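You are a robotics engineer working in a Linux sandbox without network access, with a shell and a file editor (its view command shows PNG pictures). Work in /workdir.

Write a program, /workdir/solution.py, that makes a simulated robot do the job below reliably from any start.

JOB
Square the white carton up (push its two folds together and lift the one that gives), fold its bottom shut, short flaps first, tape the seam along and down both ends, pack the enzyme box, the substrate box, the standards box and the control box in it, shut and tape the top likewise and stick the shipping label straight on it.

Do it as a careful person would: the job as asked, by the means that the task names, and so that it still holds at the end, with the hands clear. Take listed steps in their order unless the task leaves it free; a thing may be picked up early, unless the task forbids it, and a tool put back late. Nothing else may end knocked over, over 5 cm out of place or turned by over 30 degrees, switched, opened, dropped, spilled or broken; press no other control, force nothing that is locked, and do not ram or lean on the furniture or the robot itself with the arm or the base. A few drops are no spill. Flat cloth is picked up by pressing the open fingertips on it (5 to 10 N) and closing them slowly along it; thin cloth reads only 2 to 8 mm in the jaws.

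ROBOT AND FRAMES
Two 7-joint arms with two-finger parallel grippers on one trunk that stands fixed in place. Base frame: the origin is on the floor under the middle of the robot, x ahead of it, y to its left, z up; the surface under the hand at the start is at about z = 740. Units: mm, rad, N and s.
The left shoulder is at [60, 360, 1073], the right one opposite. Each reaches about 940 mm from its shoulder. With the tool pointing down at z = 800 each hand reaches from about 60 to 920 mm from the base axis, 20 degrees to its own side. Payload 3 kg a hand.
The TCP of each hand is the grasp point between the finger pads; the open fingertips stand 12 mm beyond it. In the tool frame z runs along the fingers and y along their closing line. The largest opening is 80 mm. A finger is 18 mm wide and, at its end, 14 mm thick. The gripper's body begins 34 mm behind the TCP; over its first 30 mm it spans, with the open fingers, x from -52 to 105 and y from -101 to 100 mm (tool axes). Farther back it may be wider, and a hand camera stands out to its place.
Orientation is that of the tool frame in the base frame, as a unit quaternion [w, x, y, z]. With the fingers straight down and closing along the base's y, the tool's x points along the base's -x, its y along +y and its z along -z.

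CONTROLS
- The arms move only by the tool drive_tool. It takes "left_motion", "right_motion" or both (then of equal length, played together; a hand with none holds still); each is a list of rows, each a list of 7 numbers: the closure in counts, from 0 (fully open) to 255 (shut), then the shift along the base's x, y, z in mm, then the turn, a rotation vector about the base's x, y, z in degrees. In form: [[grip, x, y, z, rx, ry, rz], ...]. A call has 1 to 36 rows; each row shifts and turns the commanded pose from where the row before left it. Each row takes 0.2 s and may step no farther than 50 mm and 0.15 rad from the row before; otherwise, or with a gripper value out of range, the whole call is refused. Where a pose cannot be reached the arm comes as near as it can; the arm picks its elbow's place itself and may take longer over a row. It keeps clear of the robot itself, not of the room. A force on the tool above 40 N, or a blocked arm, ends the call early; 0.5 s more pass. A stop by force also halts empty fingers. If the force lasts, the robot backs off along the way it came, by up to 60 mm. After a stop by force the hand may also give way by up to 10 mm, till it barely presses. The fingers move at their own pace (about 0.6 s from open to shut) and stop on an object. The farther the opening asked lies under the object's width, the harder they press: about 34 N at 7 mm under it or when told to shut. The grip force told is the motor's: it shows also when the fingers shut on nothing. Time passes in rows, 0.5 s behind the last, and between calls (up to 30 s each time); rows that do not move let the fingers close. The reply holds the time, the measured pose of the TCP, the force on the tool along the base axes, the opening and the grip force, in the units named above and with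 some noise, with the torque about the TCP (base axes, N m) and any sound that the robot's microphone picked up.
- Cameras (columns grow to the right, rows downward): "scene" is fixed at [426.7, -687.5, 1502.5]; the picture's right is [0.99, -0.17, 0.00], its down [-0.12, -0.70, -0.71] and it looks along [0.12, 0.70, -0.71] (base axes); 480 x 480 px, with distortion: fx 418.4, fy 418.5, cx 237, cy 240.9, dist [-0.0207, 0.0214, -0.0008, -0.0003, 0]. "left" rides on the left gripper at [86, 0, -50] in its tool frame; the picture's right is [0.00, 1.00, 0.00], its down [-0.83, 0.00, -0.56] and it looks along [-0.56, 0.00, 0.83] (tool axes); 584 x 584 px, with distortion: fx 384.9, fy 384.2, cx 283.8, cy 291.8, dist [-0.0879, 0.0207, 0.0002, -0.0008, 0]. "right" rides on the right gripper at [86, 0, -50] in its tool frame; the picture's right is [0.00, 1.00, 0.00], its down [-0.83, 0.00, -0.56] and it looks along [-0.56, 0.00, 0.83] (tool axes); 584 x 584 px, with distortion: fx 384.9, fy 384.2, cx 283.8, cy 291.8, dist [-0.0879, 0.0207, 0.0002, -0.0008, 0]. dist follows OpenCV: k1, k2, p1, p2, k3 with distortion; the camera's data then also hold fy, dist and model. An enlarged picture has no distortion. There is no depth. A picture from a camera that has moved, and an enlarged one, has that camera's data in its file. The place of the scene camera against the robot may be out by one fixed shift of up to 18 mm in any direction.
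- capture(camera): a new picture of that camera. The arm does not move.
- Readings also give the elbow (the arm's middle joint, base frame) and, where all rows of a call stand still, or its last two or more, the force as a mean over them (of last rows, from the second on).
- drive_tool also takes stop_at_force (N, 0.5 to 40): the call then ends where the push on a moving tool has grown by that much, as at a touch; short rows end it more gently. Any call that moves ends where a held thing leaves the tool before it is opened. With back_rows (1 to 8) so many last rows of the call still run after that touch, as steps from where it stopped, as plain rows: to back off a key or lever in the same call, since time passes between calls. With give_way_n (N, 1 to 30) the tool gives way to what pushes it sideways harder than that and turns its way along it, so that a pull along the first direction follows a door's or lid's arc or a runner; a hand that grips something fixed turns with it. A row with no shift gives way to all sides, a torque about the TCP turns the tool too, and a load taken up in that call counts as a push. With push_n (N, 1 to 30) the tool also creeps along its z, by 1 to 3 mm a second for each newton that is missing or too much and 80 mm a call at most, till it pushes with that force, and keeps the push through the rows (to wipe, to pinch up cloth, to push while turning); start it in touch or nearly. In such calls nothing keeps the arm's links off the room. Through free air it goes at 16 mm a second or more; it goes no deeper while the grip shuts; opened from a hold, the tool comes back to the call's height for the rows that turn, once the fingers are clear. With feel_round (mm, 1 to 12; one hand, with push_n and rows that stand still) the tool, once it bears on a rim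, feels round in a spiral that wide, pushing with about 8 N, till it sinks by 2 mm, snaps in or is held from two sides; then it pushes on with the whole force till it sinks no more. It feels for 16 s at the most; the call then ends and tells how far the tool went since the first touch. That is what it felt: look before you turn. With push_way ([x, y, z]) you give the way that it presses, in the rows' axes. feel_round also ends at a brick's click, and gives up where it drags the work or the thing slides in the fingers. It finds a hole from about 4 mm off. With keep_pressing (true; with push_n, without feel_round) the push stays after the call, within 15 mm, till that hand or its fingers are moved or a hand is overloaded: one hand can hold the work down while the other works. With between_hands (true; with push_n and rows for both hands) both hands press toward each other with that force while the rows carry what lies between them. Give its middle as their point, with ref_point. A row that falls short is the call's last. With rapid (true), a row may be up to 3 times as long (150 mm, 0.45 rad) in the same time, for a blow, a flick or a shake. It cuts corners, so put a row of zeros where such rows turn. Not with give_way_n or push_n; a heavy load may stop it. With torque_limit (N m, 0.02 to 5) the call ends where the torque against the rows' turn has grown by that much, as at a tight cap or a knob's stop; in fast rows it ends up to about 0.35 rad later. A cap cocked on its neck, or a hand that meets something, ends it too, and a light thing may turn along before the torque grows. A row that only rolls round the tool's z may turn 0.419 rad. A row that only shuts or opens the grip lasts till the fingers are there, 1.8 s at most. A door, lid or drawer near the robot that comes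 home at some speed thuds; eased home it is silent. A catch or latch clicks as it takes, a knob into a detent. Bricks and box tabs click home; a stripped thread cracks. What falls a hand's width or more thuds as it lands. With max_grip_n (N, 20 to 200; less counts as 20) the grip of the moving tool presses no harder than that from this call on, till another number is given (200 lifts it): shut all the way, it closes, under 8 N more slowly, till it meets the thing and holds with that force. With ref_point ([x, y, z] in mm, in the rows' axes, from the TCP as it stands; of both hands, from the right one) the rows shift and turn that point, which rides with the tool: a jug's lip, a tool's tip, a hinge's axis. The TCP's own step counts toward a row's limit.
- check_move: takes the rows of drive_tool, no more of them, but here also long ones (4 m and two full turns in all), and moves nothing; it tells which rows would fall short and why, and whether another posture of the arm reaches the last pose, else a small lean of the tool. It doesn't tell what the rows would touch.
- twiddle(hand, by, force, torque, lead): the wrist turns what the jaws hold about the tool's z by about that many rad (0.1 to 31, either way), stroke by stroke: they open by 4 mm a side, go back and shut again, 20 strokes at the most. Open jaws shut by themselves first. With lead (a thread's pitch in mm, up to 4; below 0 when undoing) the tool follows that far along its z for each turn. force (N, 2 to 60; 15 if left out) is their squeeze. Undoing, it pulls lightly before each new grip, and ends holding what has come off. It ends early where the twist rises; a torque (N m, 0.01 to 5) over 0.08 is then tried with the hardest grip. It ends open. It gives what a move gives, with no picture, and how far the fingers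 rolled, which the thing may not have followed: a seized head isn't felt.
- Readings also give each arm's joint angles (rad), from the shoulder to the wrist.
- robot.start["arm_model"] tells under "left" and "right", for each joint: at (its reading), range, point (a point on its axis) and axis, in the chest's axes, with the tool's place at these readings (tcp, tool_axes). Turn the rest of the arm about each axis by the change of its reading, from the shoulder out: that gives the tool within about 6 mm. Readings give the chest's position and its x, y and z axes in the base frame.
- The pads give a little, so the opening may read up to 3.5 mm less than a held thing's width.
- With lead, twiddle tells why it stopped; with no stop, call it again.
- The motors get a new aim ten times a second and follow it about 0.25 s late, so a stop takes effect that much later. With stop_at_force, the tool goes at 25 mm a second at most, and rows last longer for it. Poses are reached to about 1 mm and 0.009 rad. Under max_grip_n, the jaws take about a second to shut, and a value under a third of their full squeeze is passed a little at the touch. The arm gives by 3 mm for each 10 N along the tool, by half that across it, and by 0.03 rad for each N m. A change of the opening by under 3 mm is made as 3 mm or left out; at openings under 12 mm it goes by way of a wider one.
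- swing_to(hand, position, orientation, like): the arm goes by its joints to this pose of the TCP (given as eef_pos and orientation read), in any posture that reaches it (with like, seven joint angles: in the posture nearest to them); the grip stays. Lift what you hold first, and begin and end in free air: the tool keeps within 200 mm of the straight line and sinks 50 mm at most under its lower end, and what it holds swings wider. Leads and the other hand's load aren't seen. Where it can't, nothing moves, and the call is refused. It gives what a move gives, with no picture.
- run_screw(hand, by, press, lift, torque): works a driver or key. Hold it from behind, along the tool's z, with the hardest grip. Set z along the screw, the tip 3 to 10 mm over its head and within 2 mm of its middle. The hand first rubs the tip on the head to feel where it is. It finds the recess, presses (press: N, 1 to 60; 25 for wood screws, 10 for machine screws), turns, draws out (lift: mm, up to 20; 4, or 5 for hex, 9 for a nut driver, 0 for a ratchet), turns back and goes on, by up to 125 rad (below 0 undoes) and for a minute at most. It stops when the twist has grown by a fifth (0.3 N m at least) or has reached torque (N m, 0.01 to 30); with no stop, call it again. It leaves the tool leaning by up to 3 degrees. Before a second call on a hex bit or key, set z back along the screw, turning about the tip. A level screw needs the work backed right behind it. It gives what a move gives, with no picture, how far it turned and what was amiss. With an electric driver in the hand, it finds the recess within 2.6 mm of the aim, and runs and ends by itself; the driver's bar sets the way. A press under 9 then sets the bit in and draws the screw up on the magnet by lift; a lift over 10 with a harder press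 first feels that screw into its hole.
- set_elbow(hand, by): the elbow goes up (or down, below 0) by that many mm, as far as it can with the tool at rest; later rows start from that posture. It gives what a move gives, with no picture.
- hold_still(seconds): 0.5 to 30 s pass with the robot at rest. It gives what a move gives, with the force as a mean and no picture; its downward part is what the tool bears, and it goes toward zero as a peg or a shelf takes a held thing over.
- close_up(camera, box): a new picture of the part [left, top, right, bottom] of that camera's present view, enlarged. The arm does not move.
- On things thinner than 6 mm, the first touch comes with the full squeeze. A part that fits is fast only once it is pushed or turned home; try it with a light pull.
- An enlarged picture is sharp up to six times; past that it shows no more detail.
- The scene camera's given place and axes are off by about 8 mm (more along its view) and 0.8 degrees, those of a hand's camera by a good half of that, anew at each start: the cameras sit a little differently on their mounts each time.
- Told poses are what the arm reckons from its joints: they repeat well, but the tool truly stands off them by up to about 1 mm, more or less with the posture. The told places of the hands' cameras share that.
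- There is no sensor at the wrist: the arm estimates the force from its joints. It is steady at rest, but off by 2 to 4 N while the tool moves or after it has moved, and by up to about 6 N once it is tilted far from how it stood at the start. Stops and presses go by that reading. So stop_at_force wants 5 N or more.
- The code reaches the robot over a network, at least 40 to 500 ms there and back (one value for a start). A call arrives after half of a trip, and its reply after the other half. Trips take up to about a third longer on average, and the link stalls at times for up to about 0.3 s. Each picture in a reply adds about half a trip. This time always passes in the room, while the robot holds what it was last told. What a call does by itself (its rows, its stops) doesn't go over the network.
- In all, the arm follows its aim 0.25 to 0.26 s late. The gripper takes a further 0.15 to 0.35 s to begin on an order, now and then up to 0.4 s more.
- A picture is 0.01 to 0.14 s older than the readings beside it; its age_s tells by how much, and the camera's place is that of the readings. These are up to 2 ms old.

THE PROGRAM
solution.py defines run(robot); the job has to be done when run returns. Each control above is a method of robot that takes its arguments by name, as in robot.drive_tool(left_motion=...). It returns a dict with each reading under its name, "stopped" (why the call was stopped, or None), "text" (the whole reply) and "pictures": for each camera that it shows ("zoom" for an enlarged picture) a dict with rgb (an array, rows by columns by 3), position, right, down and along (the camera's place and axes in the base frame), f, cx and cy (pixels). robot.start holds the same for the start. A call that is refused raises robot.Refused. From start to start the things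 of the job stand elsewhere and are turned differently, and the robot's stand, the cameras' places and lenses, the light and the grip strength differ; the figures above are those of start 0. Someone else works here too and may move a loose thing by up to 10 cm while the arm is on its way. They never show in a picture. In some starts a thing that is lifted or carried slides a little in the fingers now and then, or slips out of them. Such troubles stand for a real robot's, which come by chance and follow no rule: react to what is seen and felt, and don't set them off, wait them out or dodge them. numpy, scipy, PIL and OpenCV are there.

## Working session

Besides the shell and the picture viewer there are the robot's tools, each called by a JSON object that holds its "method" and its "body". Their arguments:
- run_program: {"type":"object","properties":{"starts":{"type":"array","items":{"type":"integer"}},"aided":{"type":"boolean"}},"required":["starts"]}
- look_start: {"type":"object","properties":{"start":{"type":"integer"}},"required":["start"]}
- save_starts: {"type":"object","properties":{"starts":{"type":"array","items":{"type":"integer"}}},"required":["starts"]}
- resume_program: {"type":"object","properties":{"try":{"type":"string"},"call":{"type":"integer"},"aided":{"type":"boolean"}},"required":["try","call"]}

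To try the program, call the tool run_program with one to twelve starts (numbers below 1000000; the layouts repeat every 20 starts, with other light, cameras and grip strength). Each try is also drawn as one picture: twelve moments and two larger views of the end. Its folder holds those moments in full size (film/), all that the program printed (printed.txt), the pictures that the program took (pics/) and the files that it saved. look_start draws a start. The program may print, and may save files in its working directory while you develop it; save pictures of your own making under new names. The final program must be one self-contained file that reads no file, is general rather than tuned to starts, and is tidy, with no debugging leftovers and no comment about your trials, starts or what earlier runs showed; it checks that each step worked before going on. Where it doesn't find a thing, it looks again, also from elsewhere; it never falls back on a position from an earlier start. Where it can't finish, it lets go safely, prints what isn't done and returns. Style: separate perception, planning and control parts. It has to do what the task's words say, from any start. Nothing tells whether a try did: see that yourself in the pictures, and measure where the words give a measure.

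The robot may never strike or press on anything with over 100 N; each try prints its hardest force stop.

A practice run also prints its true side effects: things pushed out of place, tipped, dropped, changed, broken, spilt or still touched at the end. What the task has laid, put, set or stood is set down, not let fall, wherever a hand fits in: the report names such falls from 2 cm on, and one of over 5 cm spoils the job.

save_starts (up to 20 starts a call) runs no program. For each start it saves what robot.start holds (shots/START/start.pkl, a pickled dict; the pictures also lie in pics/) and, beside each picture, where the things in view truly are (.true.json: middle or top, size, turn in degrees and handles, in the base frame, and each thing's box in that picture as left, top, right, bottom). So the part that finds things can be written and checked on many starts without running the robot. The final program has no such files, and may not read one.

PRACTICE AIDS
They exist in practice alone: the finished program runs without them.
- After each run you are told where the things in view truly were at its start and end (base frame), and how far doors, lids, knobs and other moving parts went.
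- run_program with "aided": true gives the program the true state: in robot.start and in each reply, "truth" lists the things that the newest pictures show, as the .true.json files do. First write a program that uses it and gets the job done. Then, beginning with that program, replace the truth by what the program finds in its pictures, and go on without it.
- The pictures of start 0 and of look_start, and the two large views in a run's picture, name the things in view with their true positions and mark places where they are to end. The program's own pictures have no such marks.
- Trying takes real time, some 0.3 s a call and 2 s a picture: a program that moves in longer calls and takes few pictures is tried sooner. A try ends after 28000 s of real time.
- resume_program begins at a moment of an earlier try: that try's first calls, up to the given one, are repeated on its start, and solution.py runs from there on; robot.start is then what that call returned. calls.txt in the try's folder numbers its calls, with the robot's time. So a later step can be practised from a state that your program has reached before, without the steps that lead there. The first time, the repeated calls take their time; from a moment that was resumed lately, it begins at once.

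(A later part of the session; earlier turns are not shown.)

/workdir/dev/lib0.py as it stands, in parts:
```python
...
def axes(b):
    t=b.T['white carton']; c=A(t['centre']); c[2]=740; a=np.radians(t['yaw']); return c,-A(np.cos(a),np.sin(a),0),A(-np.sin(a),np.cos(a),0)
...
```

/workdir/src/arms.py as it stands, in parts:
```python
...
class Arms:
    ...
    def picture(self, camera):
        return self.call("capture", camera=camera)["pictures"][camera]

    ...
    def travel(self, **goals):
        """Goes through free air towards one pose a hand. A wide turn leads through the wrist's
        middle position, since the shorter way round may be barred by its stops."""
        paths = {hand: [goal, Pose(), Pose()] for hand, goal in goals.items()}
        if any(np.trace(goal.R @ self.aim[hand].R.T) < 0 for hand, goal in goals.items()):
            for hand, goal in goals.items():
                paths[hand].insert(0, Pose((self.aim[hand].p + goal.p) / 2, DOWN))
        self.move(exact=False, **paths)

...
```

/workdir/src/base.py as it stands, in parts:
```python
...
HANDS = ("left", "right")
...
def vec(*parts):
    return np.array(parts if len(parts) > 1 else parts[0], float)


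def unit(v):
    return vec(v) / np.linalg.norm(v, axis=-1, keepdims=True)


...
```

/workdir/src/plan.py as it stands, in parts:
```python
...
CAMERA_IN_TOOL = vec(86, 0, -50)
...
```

View /workdir/tmp/m1.jpg

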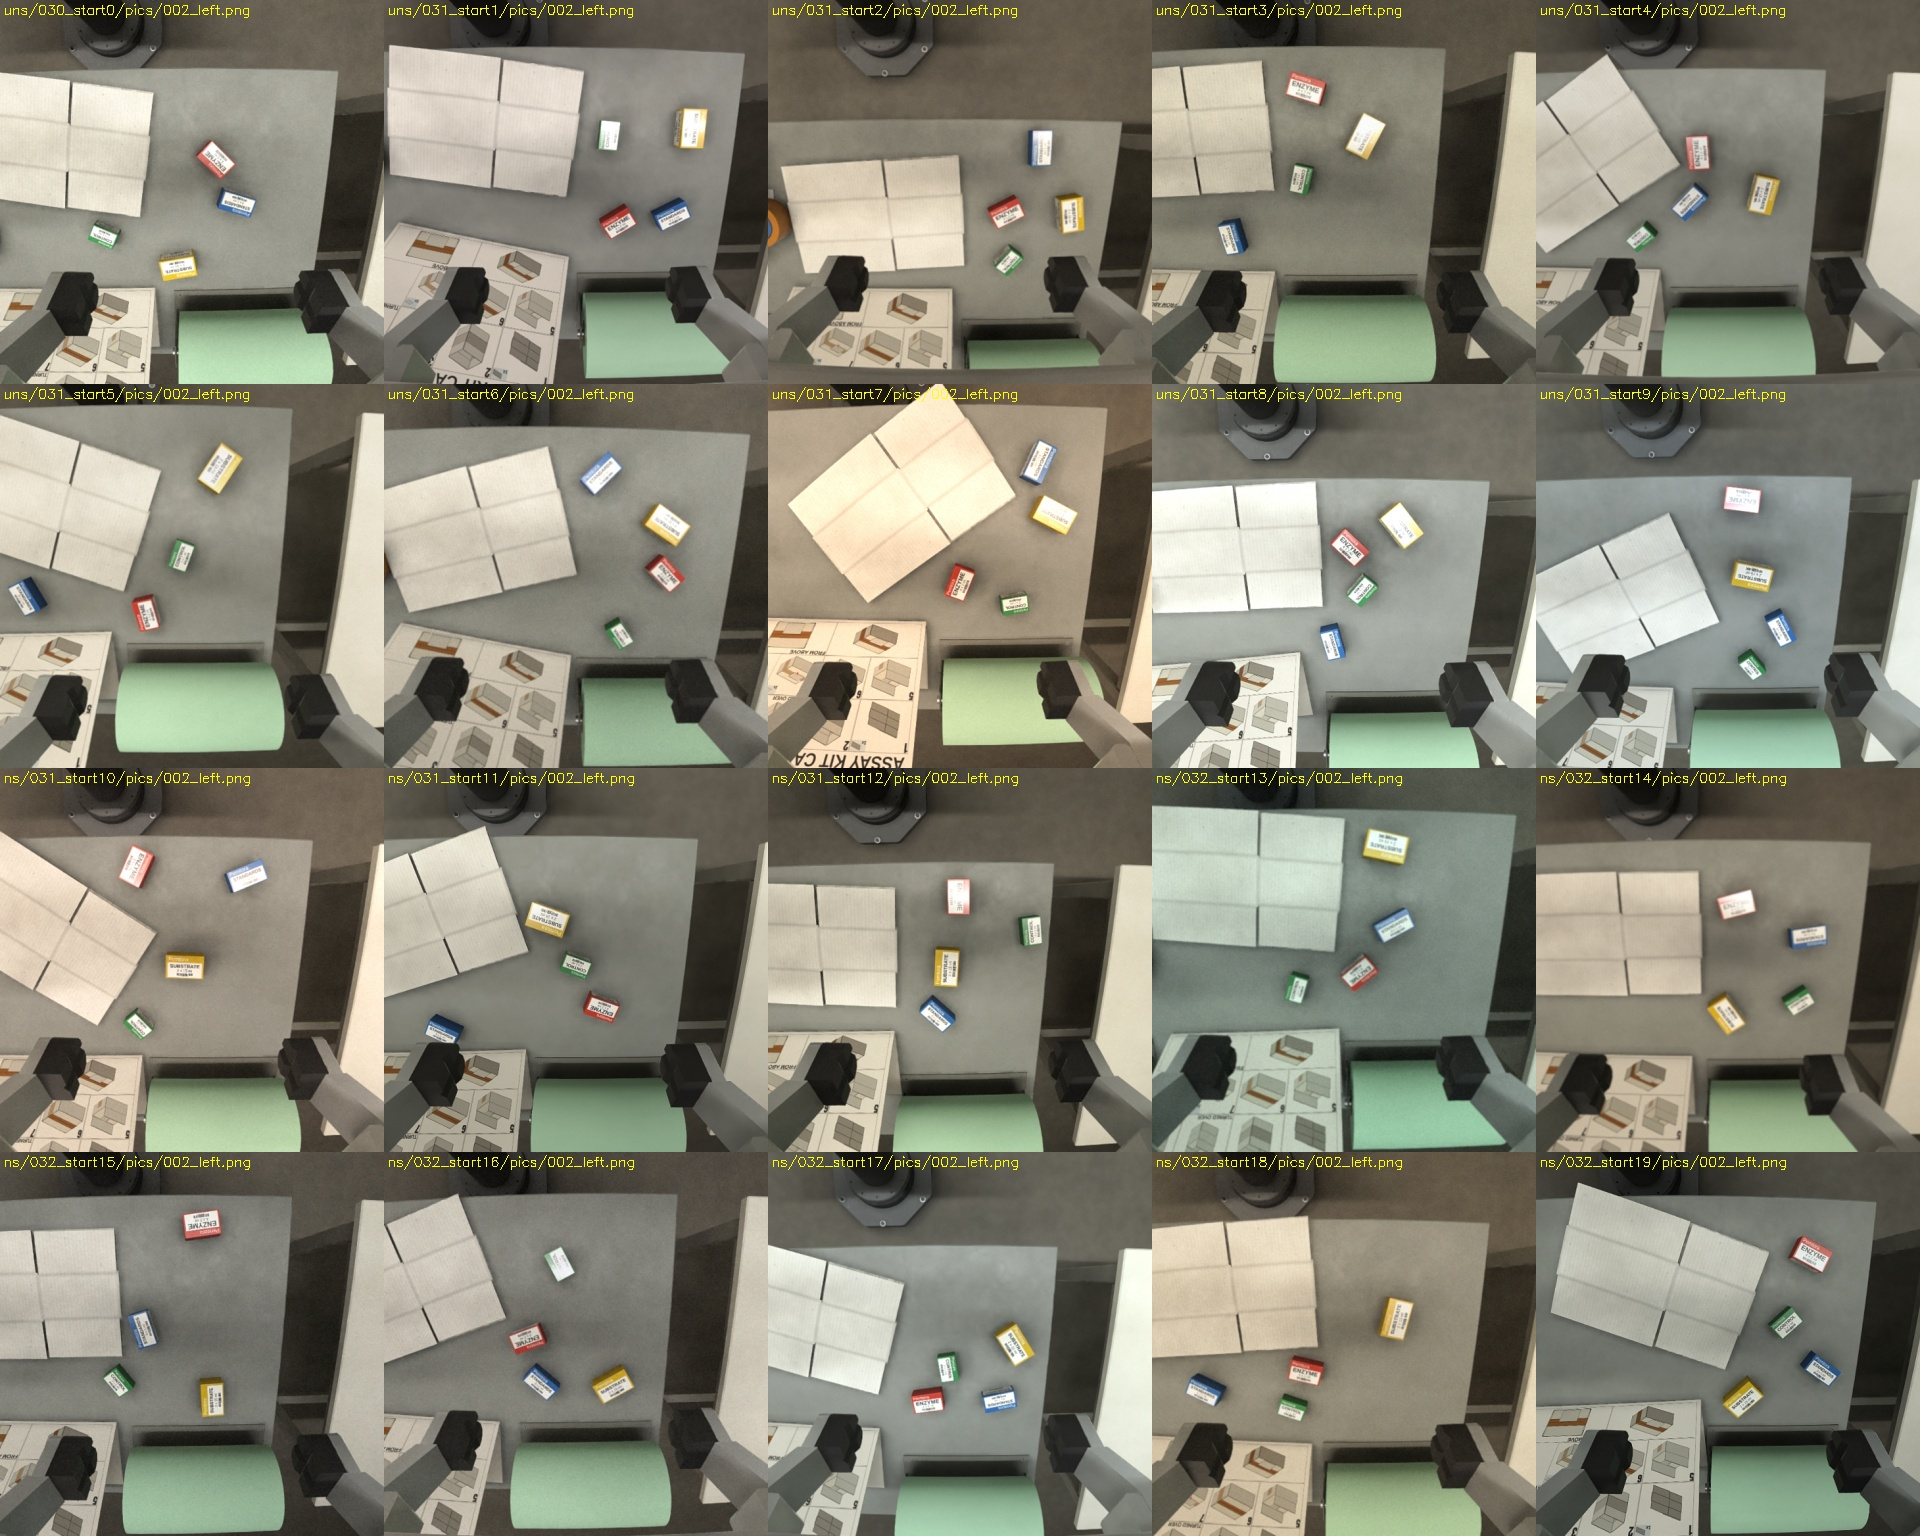

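```bash
cd /workdir && cat > src/see.py <<'E'


# ======================================================================================
# Perception
# ======================================================================================

CORNERS = vec(list(itertools.product((-1, 1), repeat=3)))


class View:
    """A hand camera's picture, freed of its colour cast. `mount` corrects the camera's told
    place: a shift and a turn in its own axes."""

    def __init__(self, picture, mount):
        self.picture = picture
        told = vec([picture["right"], picture["down"], picture["along"]]).T
        self.eye = vec(picture["position"]) + told @ mount[:3]
        self.axes = told @ Rotation.from_rotvec(mount[3:], degrees=True).as_matrix()
        self.focal = vec(picture["f"], picture.get("fy", picture["f"]))
        self.centre = vec(picture["cx"], picture["cy"])
        self.distortion = vec(picture.get("dist", np.zeros(5)))

    def remounted(self, mount):
        return View(self.picture, mount)

    def project(self, points):
        own = (points - self.eye) @ self.axes
        x, y = np.moveaxis(own[..., :2] / np.maximum(own[..., 2:], 1), -1, 0)
        k1, k2, p1, p2, _ = self.distortion
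        r2 = np.minimum(x * x + y * y, 2)
        radial = 1 + k1 * r2 + k2 * r2 * r2 + 2 * np.clip(p1 * y + p2 * x, -0.02, 0.02)
        return np.stack([x * radial + p2 * r2, y * radial + p1 * r2], -1) * self.focal + self.centre

    def own_rays(self, pixels):
        matrix = vec([[self.focal[0], 0, self.centre[0]], [0, self.focal[1], self.centre[1]], Z])
        flat = cv2.undistortPoints(vec(pixels).reshape(-1, 1, 2), matrix, self.distortion)[:, 0]
        return unit(np.column_stack([flat, np.ones(len(flat))]))


def ray_misses(first, second, rays):
    """The angle by which pairs of rays from two views miss each other, and how far off they meet."""
    a, b, base = rays[0] @ first.axes.T, rays[1] @ second.axes.T, second.eye - first.eye
    normal = np.cross(a, b)
    square = (normal ** 2).sum(1) + 1e-12
    ranges = vec([(np.cross(base, ray) * normal).sum(1) / square for ray in (b, a)])
    return normal @ base / np.sqrt(square) / np.hypot(*ranges), ranges.min(0)


def fit_mount(views):
    """How a camera really sits on its hand: the mount at which its views of the same details agree."""
    sift, details = cv2.SIFT_create(3000, contrastThreshold=0.012), []
    for view in views:
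        points, looks = sift.detectAndCompute(cv2.cvtColor(view.picture["rgb"], cv2.COLOR_RGB2GRAY), None)
        details.append((view, view.own_rays([point.pt for point in points]), np.sqrt(looks)))
    pairs = []
    for (first, rays_a, looks_a), (second, rays_b, looks_b) in itertools.combinations(details, 2):
        matches = [(rays_a[best.queryIdx], rays_b[best.trainIdx])
                   for best, next_best in cv2.BFMatcher().knnMatch(looks_a, looks_b, k=2)
                   if best.distance < 0.85 * next_best.distance]
        rays = vec(matches).reshape(-1, 2, 3).swapaxes(0, 1)
        miss, distance = ray_misses(first, second, rays)
        pairs.append((first, second, rays[:, (abs(miss) < 0.04) & (distance > 200) & (distance < 4000)]))

    def misfit(mount):
        misses = [400 * ray_misses(first.remounted(mount), second.remounted(mount), rays)[0]
                  for first, second, rays in pairs]
        return np.concatenate([*misses, mount / (12, 12, 12, 1.2, 1.2, 1.2)])

    mount = np.zeros(6)
    for scale in (3, 1, 0.4):
        r = optimize.least_squares(misfit, mount, loss="cauchy", f_scale=scale)
        mount = r.x
    print([p[2].shape[1] for p in pairs], (abs(r.fun)<1).sum(), np.median(abs(r.fun)).round(2), mount.round(2), (np.sqrt(np.diag(np.linalg.inv(r.jac.T@r.jac)))*.4).round(2))
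    return mount
E
cat > tmp/S.py <<'E'
import json,glob,pickle,time,sys,os
exec(open('/workdir/src/base.py').read()); exec(compile(open('/workdir/src/see.py').read(),'/workdir/src/see.py','exec')); exec(open('/workdir/src/plan.py').read())
np.set_printoptions(precision=2,suppress=True,linewidth=200)
def pic(f): d=json.load(open(f[:-3]+'json')); d['rgb']=cv2.imread(f)[...,::-1].copy(); d['file']=f; return d
def sdir(i): return glob.glob(f'/workdir/runs/03[012]_start{i}')[0]
def spics(i,h,first=1): return [pic(f) for f in sorted(glob.glob(sdir(i)+f'/pics/*{h}.png'))[first:]]
def truth(i): return json.load(open(sdir(i)+'/truth.json'))
E
cat > tmp/t.py <<'E'
exec(open('/workdir/tmp/S.py').read())
for i in range(0,20,2):
    for h in HANDS:
        P=spics(i,h); print(i,h[0],round(P[0]['f']),end=' '); fit_mount([View(p,np.zeros(6)) for p in P])
print([(p['position'],p['along']) for p in spics(3,'left',0)+spics(3,'right',0)])
E
time python3 tmp/t.py
```

```text
0 l 385 [132, 123, 141, 271, 175, 141] 794 0.24 [-4.27  0.57  1.97 -0.02  0.32  0.25] [0.2  0.28 0.2  0.03 0.02 0.02]
0 r 385 [93, 98, 113, 90, 159, 87] 481 0.22 [ 2.56 -0.52 -0.21 -0.    0.41  0.08] [0.18 0.27 0.22 0.03 0.02 0.02]
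2 l 385 [143, 151, 168, 231, 155, 151] 855 0.2 [ -0.14   4.01 -11.07   0.09  -0.2   -0.19] [0.22 0.3  0.24 0.03 0.02 0.02]
2 r 385 [117, 92, 123, 98, 211, 58] 506 0.35 [-4.18 -1.28 -9.65 -0.08 -0.04 -0.24] [0.2  0.26 0.29 0.03 0.02 0.04]
4 l 385 [139, 121, 147, 279, 254, 163] 945 0.19 [-3.18  4.1  -7.57  0.05  0.3   0.09] [0.17 0.24 0.17 0.03 0.02 0.02]
4 r 385 [176, 118, 215, 151, 326, 110] 862 0.29 [-1.2  -1.81  7.17  0.37  0.08  0.12] [0.27 0.23 0.26 0.02 0.03 0.02]
6 l 385 [172, 177, 137, 307, 205, 198] 939 0.31 [ 1.08 -0.22  2.4   0.07 -0.01 -0.61] [0.26 0.25 0.23 0.03 0.03 0.02]
6 r 385 [103, 88, 101, 80, 90, 61] 388 0.27 [ 0.94  0.28 -9.32  0.1   0.4   0.38] [0.26 0.35 0.26 0.04 0.03 0.03]
8 l 385 [114, 109, 103, 248, 127, 113] 668 0.24 [ 0.06 -1.    4.26  0.01 -0.28 -0.06] [0.24 0.27 0.2  0.03 0.03 0.02]
8 r 385 [83, 96, 108, 81, 142, 49] 405 0.32 [ 3.45  1.77 -4.73  0.68 -0.09 -0.23] [0.23 0.28 0.3  0.03 0.02 0.03]
10 l 385 [125, 125, 127, 250, 186, 154] 775 0.28 [ 0.5   1.1  -0.08  0.19  0.64 -0.16] [0.19 0.25 0.22 0.03 0.02 0.02]
10 r 385 [117, 114, 169, 82, 216, 66] 566 0.33 [ 1.7   2.86 -5.32 -0.52 -0.33 -0.24] [0.28 0.38 0.29 0.04 0.03 0.03]
12 l 385 [115, 89, 105, 269, 213, 158] 784 0.24 [-0.14 -1.11 -0.86 -0.12  0.68  0.44] [0.2  0.24 0.2  0.03 0.02 0.02]
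12 r 385 [98, 101, 146, 94, 174, 64] 541 0.27 [ 3.24  1.77 -1.45  0.08  0.1   0.06] [0.27 0.28 0.29 0.03 0.03 0.03]
14 l 385 [159, 150, 133, 372, 229, 256] 1116 0.23 [ 7.14 -6.75 -2.23 -0.22 -0.02  0.17] [0.18 0.22 0.19 0.02 0.02 0.02]
14 r 385 [145, 114, 165, 103, 227, 71] 614 0.45 [ 4.1   1.34 -7.48 -0.2   0.06  0.18] [0.19 0.26 0.3  0.03 0.02 0.03]
16 l 385 [91, 92, 129, 193, 207, 168] 696 0.28 [-0.94  4.15 -3.64 -0.18 -0.29  0.5 ] [0.25 0.3  0.21 0.03 0.03 0.02]
16 r 385 [125, 101, 139, 91, 212, 93] 611 0.25 [-6.44  0.81 12.39 -0.62 -0.01  0.33] [0.26 0.28 0.26 0.03 0.02 0.02]
18 l 385 [151, 166, 151, 262, 169, 220] 914 0.25 [ 3.    1.33  4.5  -0.05  0.12 -0.14] [0.2  0.28 0.22 0.03 0.02 0.02]
18 r 385 [89, 80, 81, 77, 142, 50] 363 0.4 [ 3.39 -1.41  0.12  0.11  0.21 -0.04] [0.26 0.38 0.31 0.04 0.03 0.03]
[([342.8, 329.9, 1033.9], [0.5626, -0.0002, -0.8268]), ([469.9, 329.2, 1291.1], [0.2486, 0.0013, -0.9686]), ([420.0, 329.6, 1131.2], [0.6145, -0.3279, -0.7175]), ([599.4, 398.3, 1172.0], [0.1615, -0.5991, -0.7842]), ([520.1, 128.6, 1272.3], [0.1474, -0.1982, -0.9691]), ([464.6, -85.5, 1039.5], [0.5627, -0.0008, -0.8267]), ([520.0, -130.5, 1270.4], [0.1444, 0.2026, -0.9686]), ([600.2, -399.8, 1170.6], [0.1596, 0.6007, -0.7834]), ([468.7, -330.6, 1290.7], [0.2517, 0.0045, -0.9678]), ([419.3, -330.9, 1131.1], [0.613, 0.3298, -0.718])]
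real	0m12.477s
user	0m16.318s
sys	0m1.073s
```

```bash
cd /workdir && cat >> tmp/S.py <<'E'
def looks(run):
    """the logged looks of a run with their pictures"""
    d=glob.glob(f'/workdir/runs/{run}*')[0] if '_' not in run else '/workdir/runs/'+run
    L=pickle.load(open(d+'/log.pkl','rb'))['log']; F={h:sorted(glob.glob(d+f'/pics/*_{h}.png'),key=lambda f:int(f.split('/')[-1].split('_')[0]))[1:] for h in HANDS}
    for e in L:
        e['files']={}
        for h in e['calls']:
            p,R=e['poses'][h]; eye=p+R@CAMERA_IN_TOOL
            while F[h]:
                f=F[h].pop(0)
                if np.linalg.norm(vec(json.load(open(f[:-3]+'json'))['position'])-eye)<3: e['files'][h]=f; break
    return L
E
python3 -c "
exec(open('/workdir/tmp/S.py').read())
L=looks('067')
print([(i,e['step'],[f.split('/')[-1][:-4] for f in e['files'].values()]) for i,e in enumerate(L)])
o=[]
for h in HANDS:
  o.append(np.hstack([cv2.resize(cv2.imread(e['files'][h])[90:500,90:500],None,fx=1.17,fy=1.17,interpolation=cv2.INTER_CUBIC) for e in [e for e in L if e['step'] in('square','open1','fold1') ][2:6]]))
cv2.imwrite('tmp/m1.jpg',np.vstack(o))
"
```

```text
[(0, 'survey', ['003_left', '004_right']), (1, 'survey', ['007_left', '008_right']), (2, 'survey', ['010_left', '011_right']), (3, 'survey', ['014_left', '015_right']), (4, 'park', ['021_left']), (5, 'park', ['033_left']), (6, 'park', ['045_left']), (7, 'park', ['057_left']), (8, 'square', ['071_left', '072_right']), (9, 'square', ['085_left', '086_right']), (10, 'square', ['109_left', '110_right']), (11, 'stand', ['121_left', '122_right']), (12, 'open1', ['137_left', '138_right']), (13, 'open1', ['148_left', '149_right']), (14, 'fold1', ['162_left', '163_right']), (15, 'fold1', ['176_left', '177_right']), (16, 'tape1', ['181_left',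 '182_right']), (17, 'tape1', ['187_right']), (18, 'tape1', ['192_right']), (19, 'tape1', ['249_left', '250_right']), (20, 'open2', ['262_left', '263_right']), (21, 'open2', ['272_left', '273_right']), (22, 'open2', ['284_left', '285_right']), (23, 'enzyme', ['290_left']), (24, 'enzyme', ['307_left', '308_right']), (25, 'substrate', ['314_left']), (26, 'substrate', ['330_left', '331_right']), (27, 'standards', ['337_left']), (28, 'standards', ['353_left', '354_right']), (29, 'control', ['360_left']), (30, 'control', ['376_left', '377_right']), (31, 'fold2', ['389_left', '390_right']), (32, 'fold2', ['411_left', '412_right']), (33, 'tape2', ['416_left', '417_right']), (34, 'tape2', ['422_right']), (35, 'tape2', ['426_right']), (36, 'tape2', ['482_left', '483_right']), (37, 'label', ['489_right'])]
```

View /workdir/tmp/m1.jpg

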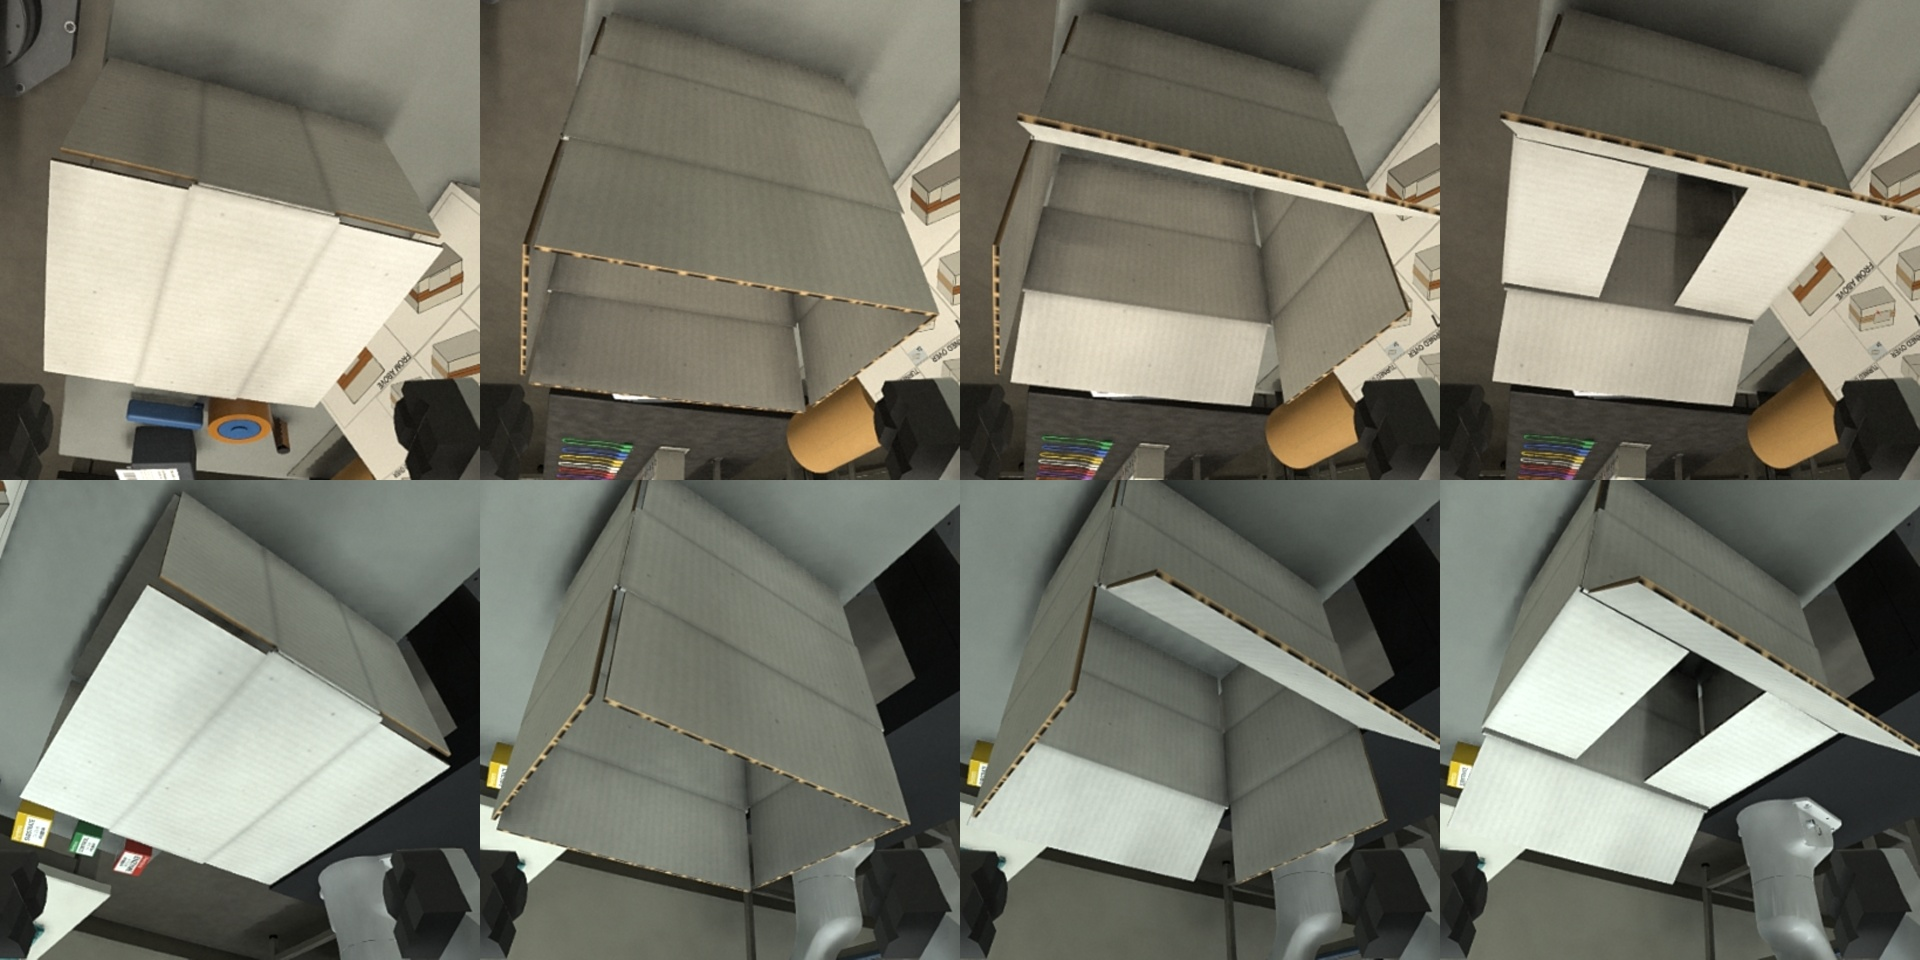

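```bash
cd /workdir && python3 -c "
exec(open('/workdir/tmp/S.py').read())
t=pickle.load(open('runs/067_start12/log.pkl','rb'))['marks']['label']['true']
for k,v in t.items(): print(k,{a:b for a,b in v.items() if a in('size','centre','pivot','foot_top_z','yaw')}) if 'box' not in k and 'right' not in k and 'back' not in k else 0
L=looks('067'); o=[cv2.imread(L[i]['files'][h]) for i,h in((18,'right'),(37,'right'),(4,'left'))]
cv2.imwrite('tmp/m1.jpg',np.hstack(o))
"
```

```text
white carton {'centre': [533.0, 150.0, 792.0], 'size': [240.0, 101.0, 4.0], 'yaw': -1.0, 'foot_top_z': [742.0, 843.0]}
white carton inside {'size': [228.0, 158.0], 'yaw': -1.0}
leaflet {'centre': [885.0, -17.0, 873.0], 'size': [420.0, 193.0, 265.0], 'yaw': -89.0, 'foot_top_z': [740.0, 1005.0]}
blue tape gun {'centre': [664.0, -336.0, 769.0], 'size': [307.0, 125.0, 58.0], 'yaw': -1.0, 'foot_top_z': [740.0, 798.0]}
white carton left bottom flap {'centre': [457.0, 65.0, 745.0], 'pivot': [414.0, 64.0, 746.0]}
white carton left wall {'centre': [414.0, 64.0, 792.0], 'pivot': [418.0, -21.0, 792.0]}
white carton front bottom flap {'centre': [533.0, 106.0, 742.0], 'pivot': [533.0, 150.0, 742.0]}
white carton front top flap {'centre': [533.0, 106.0, 843.0], 'pivot': [533.0, 150.0, 843.0]}
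white carton left top flap {'centre': [457.0, 65.0, 839.0], 'pivot': [414.0, 64.0, 839.0]}
label feeder {'centre': [606.0, -508.0, 777.0], 'size': [120.0, 118.0, 75.0], 'yaw': -72.0, 'foot_top_z': [740.0, 815.0]}
shipping label {'centre': [581.0, -517.0, 815.0], 'size': [76.0, 114.0, 0.0], 'yaw': -72.0, 'foot_top_z': [814.0, 816.0]}
```

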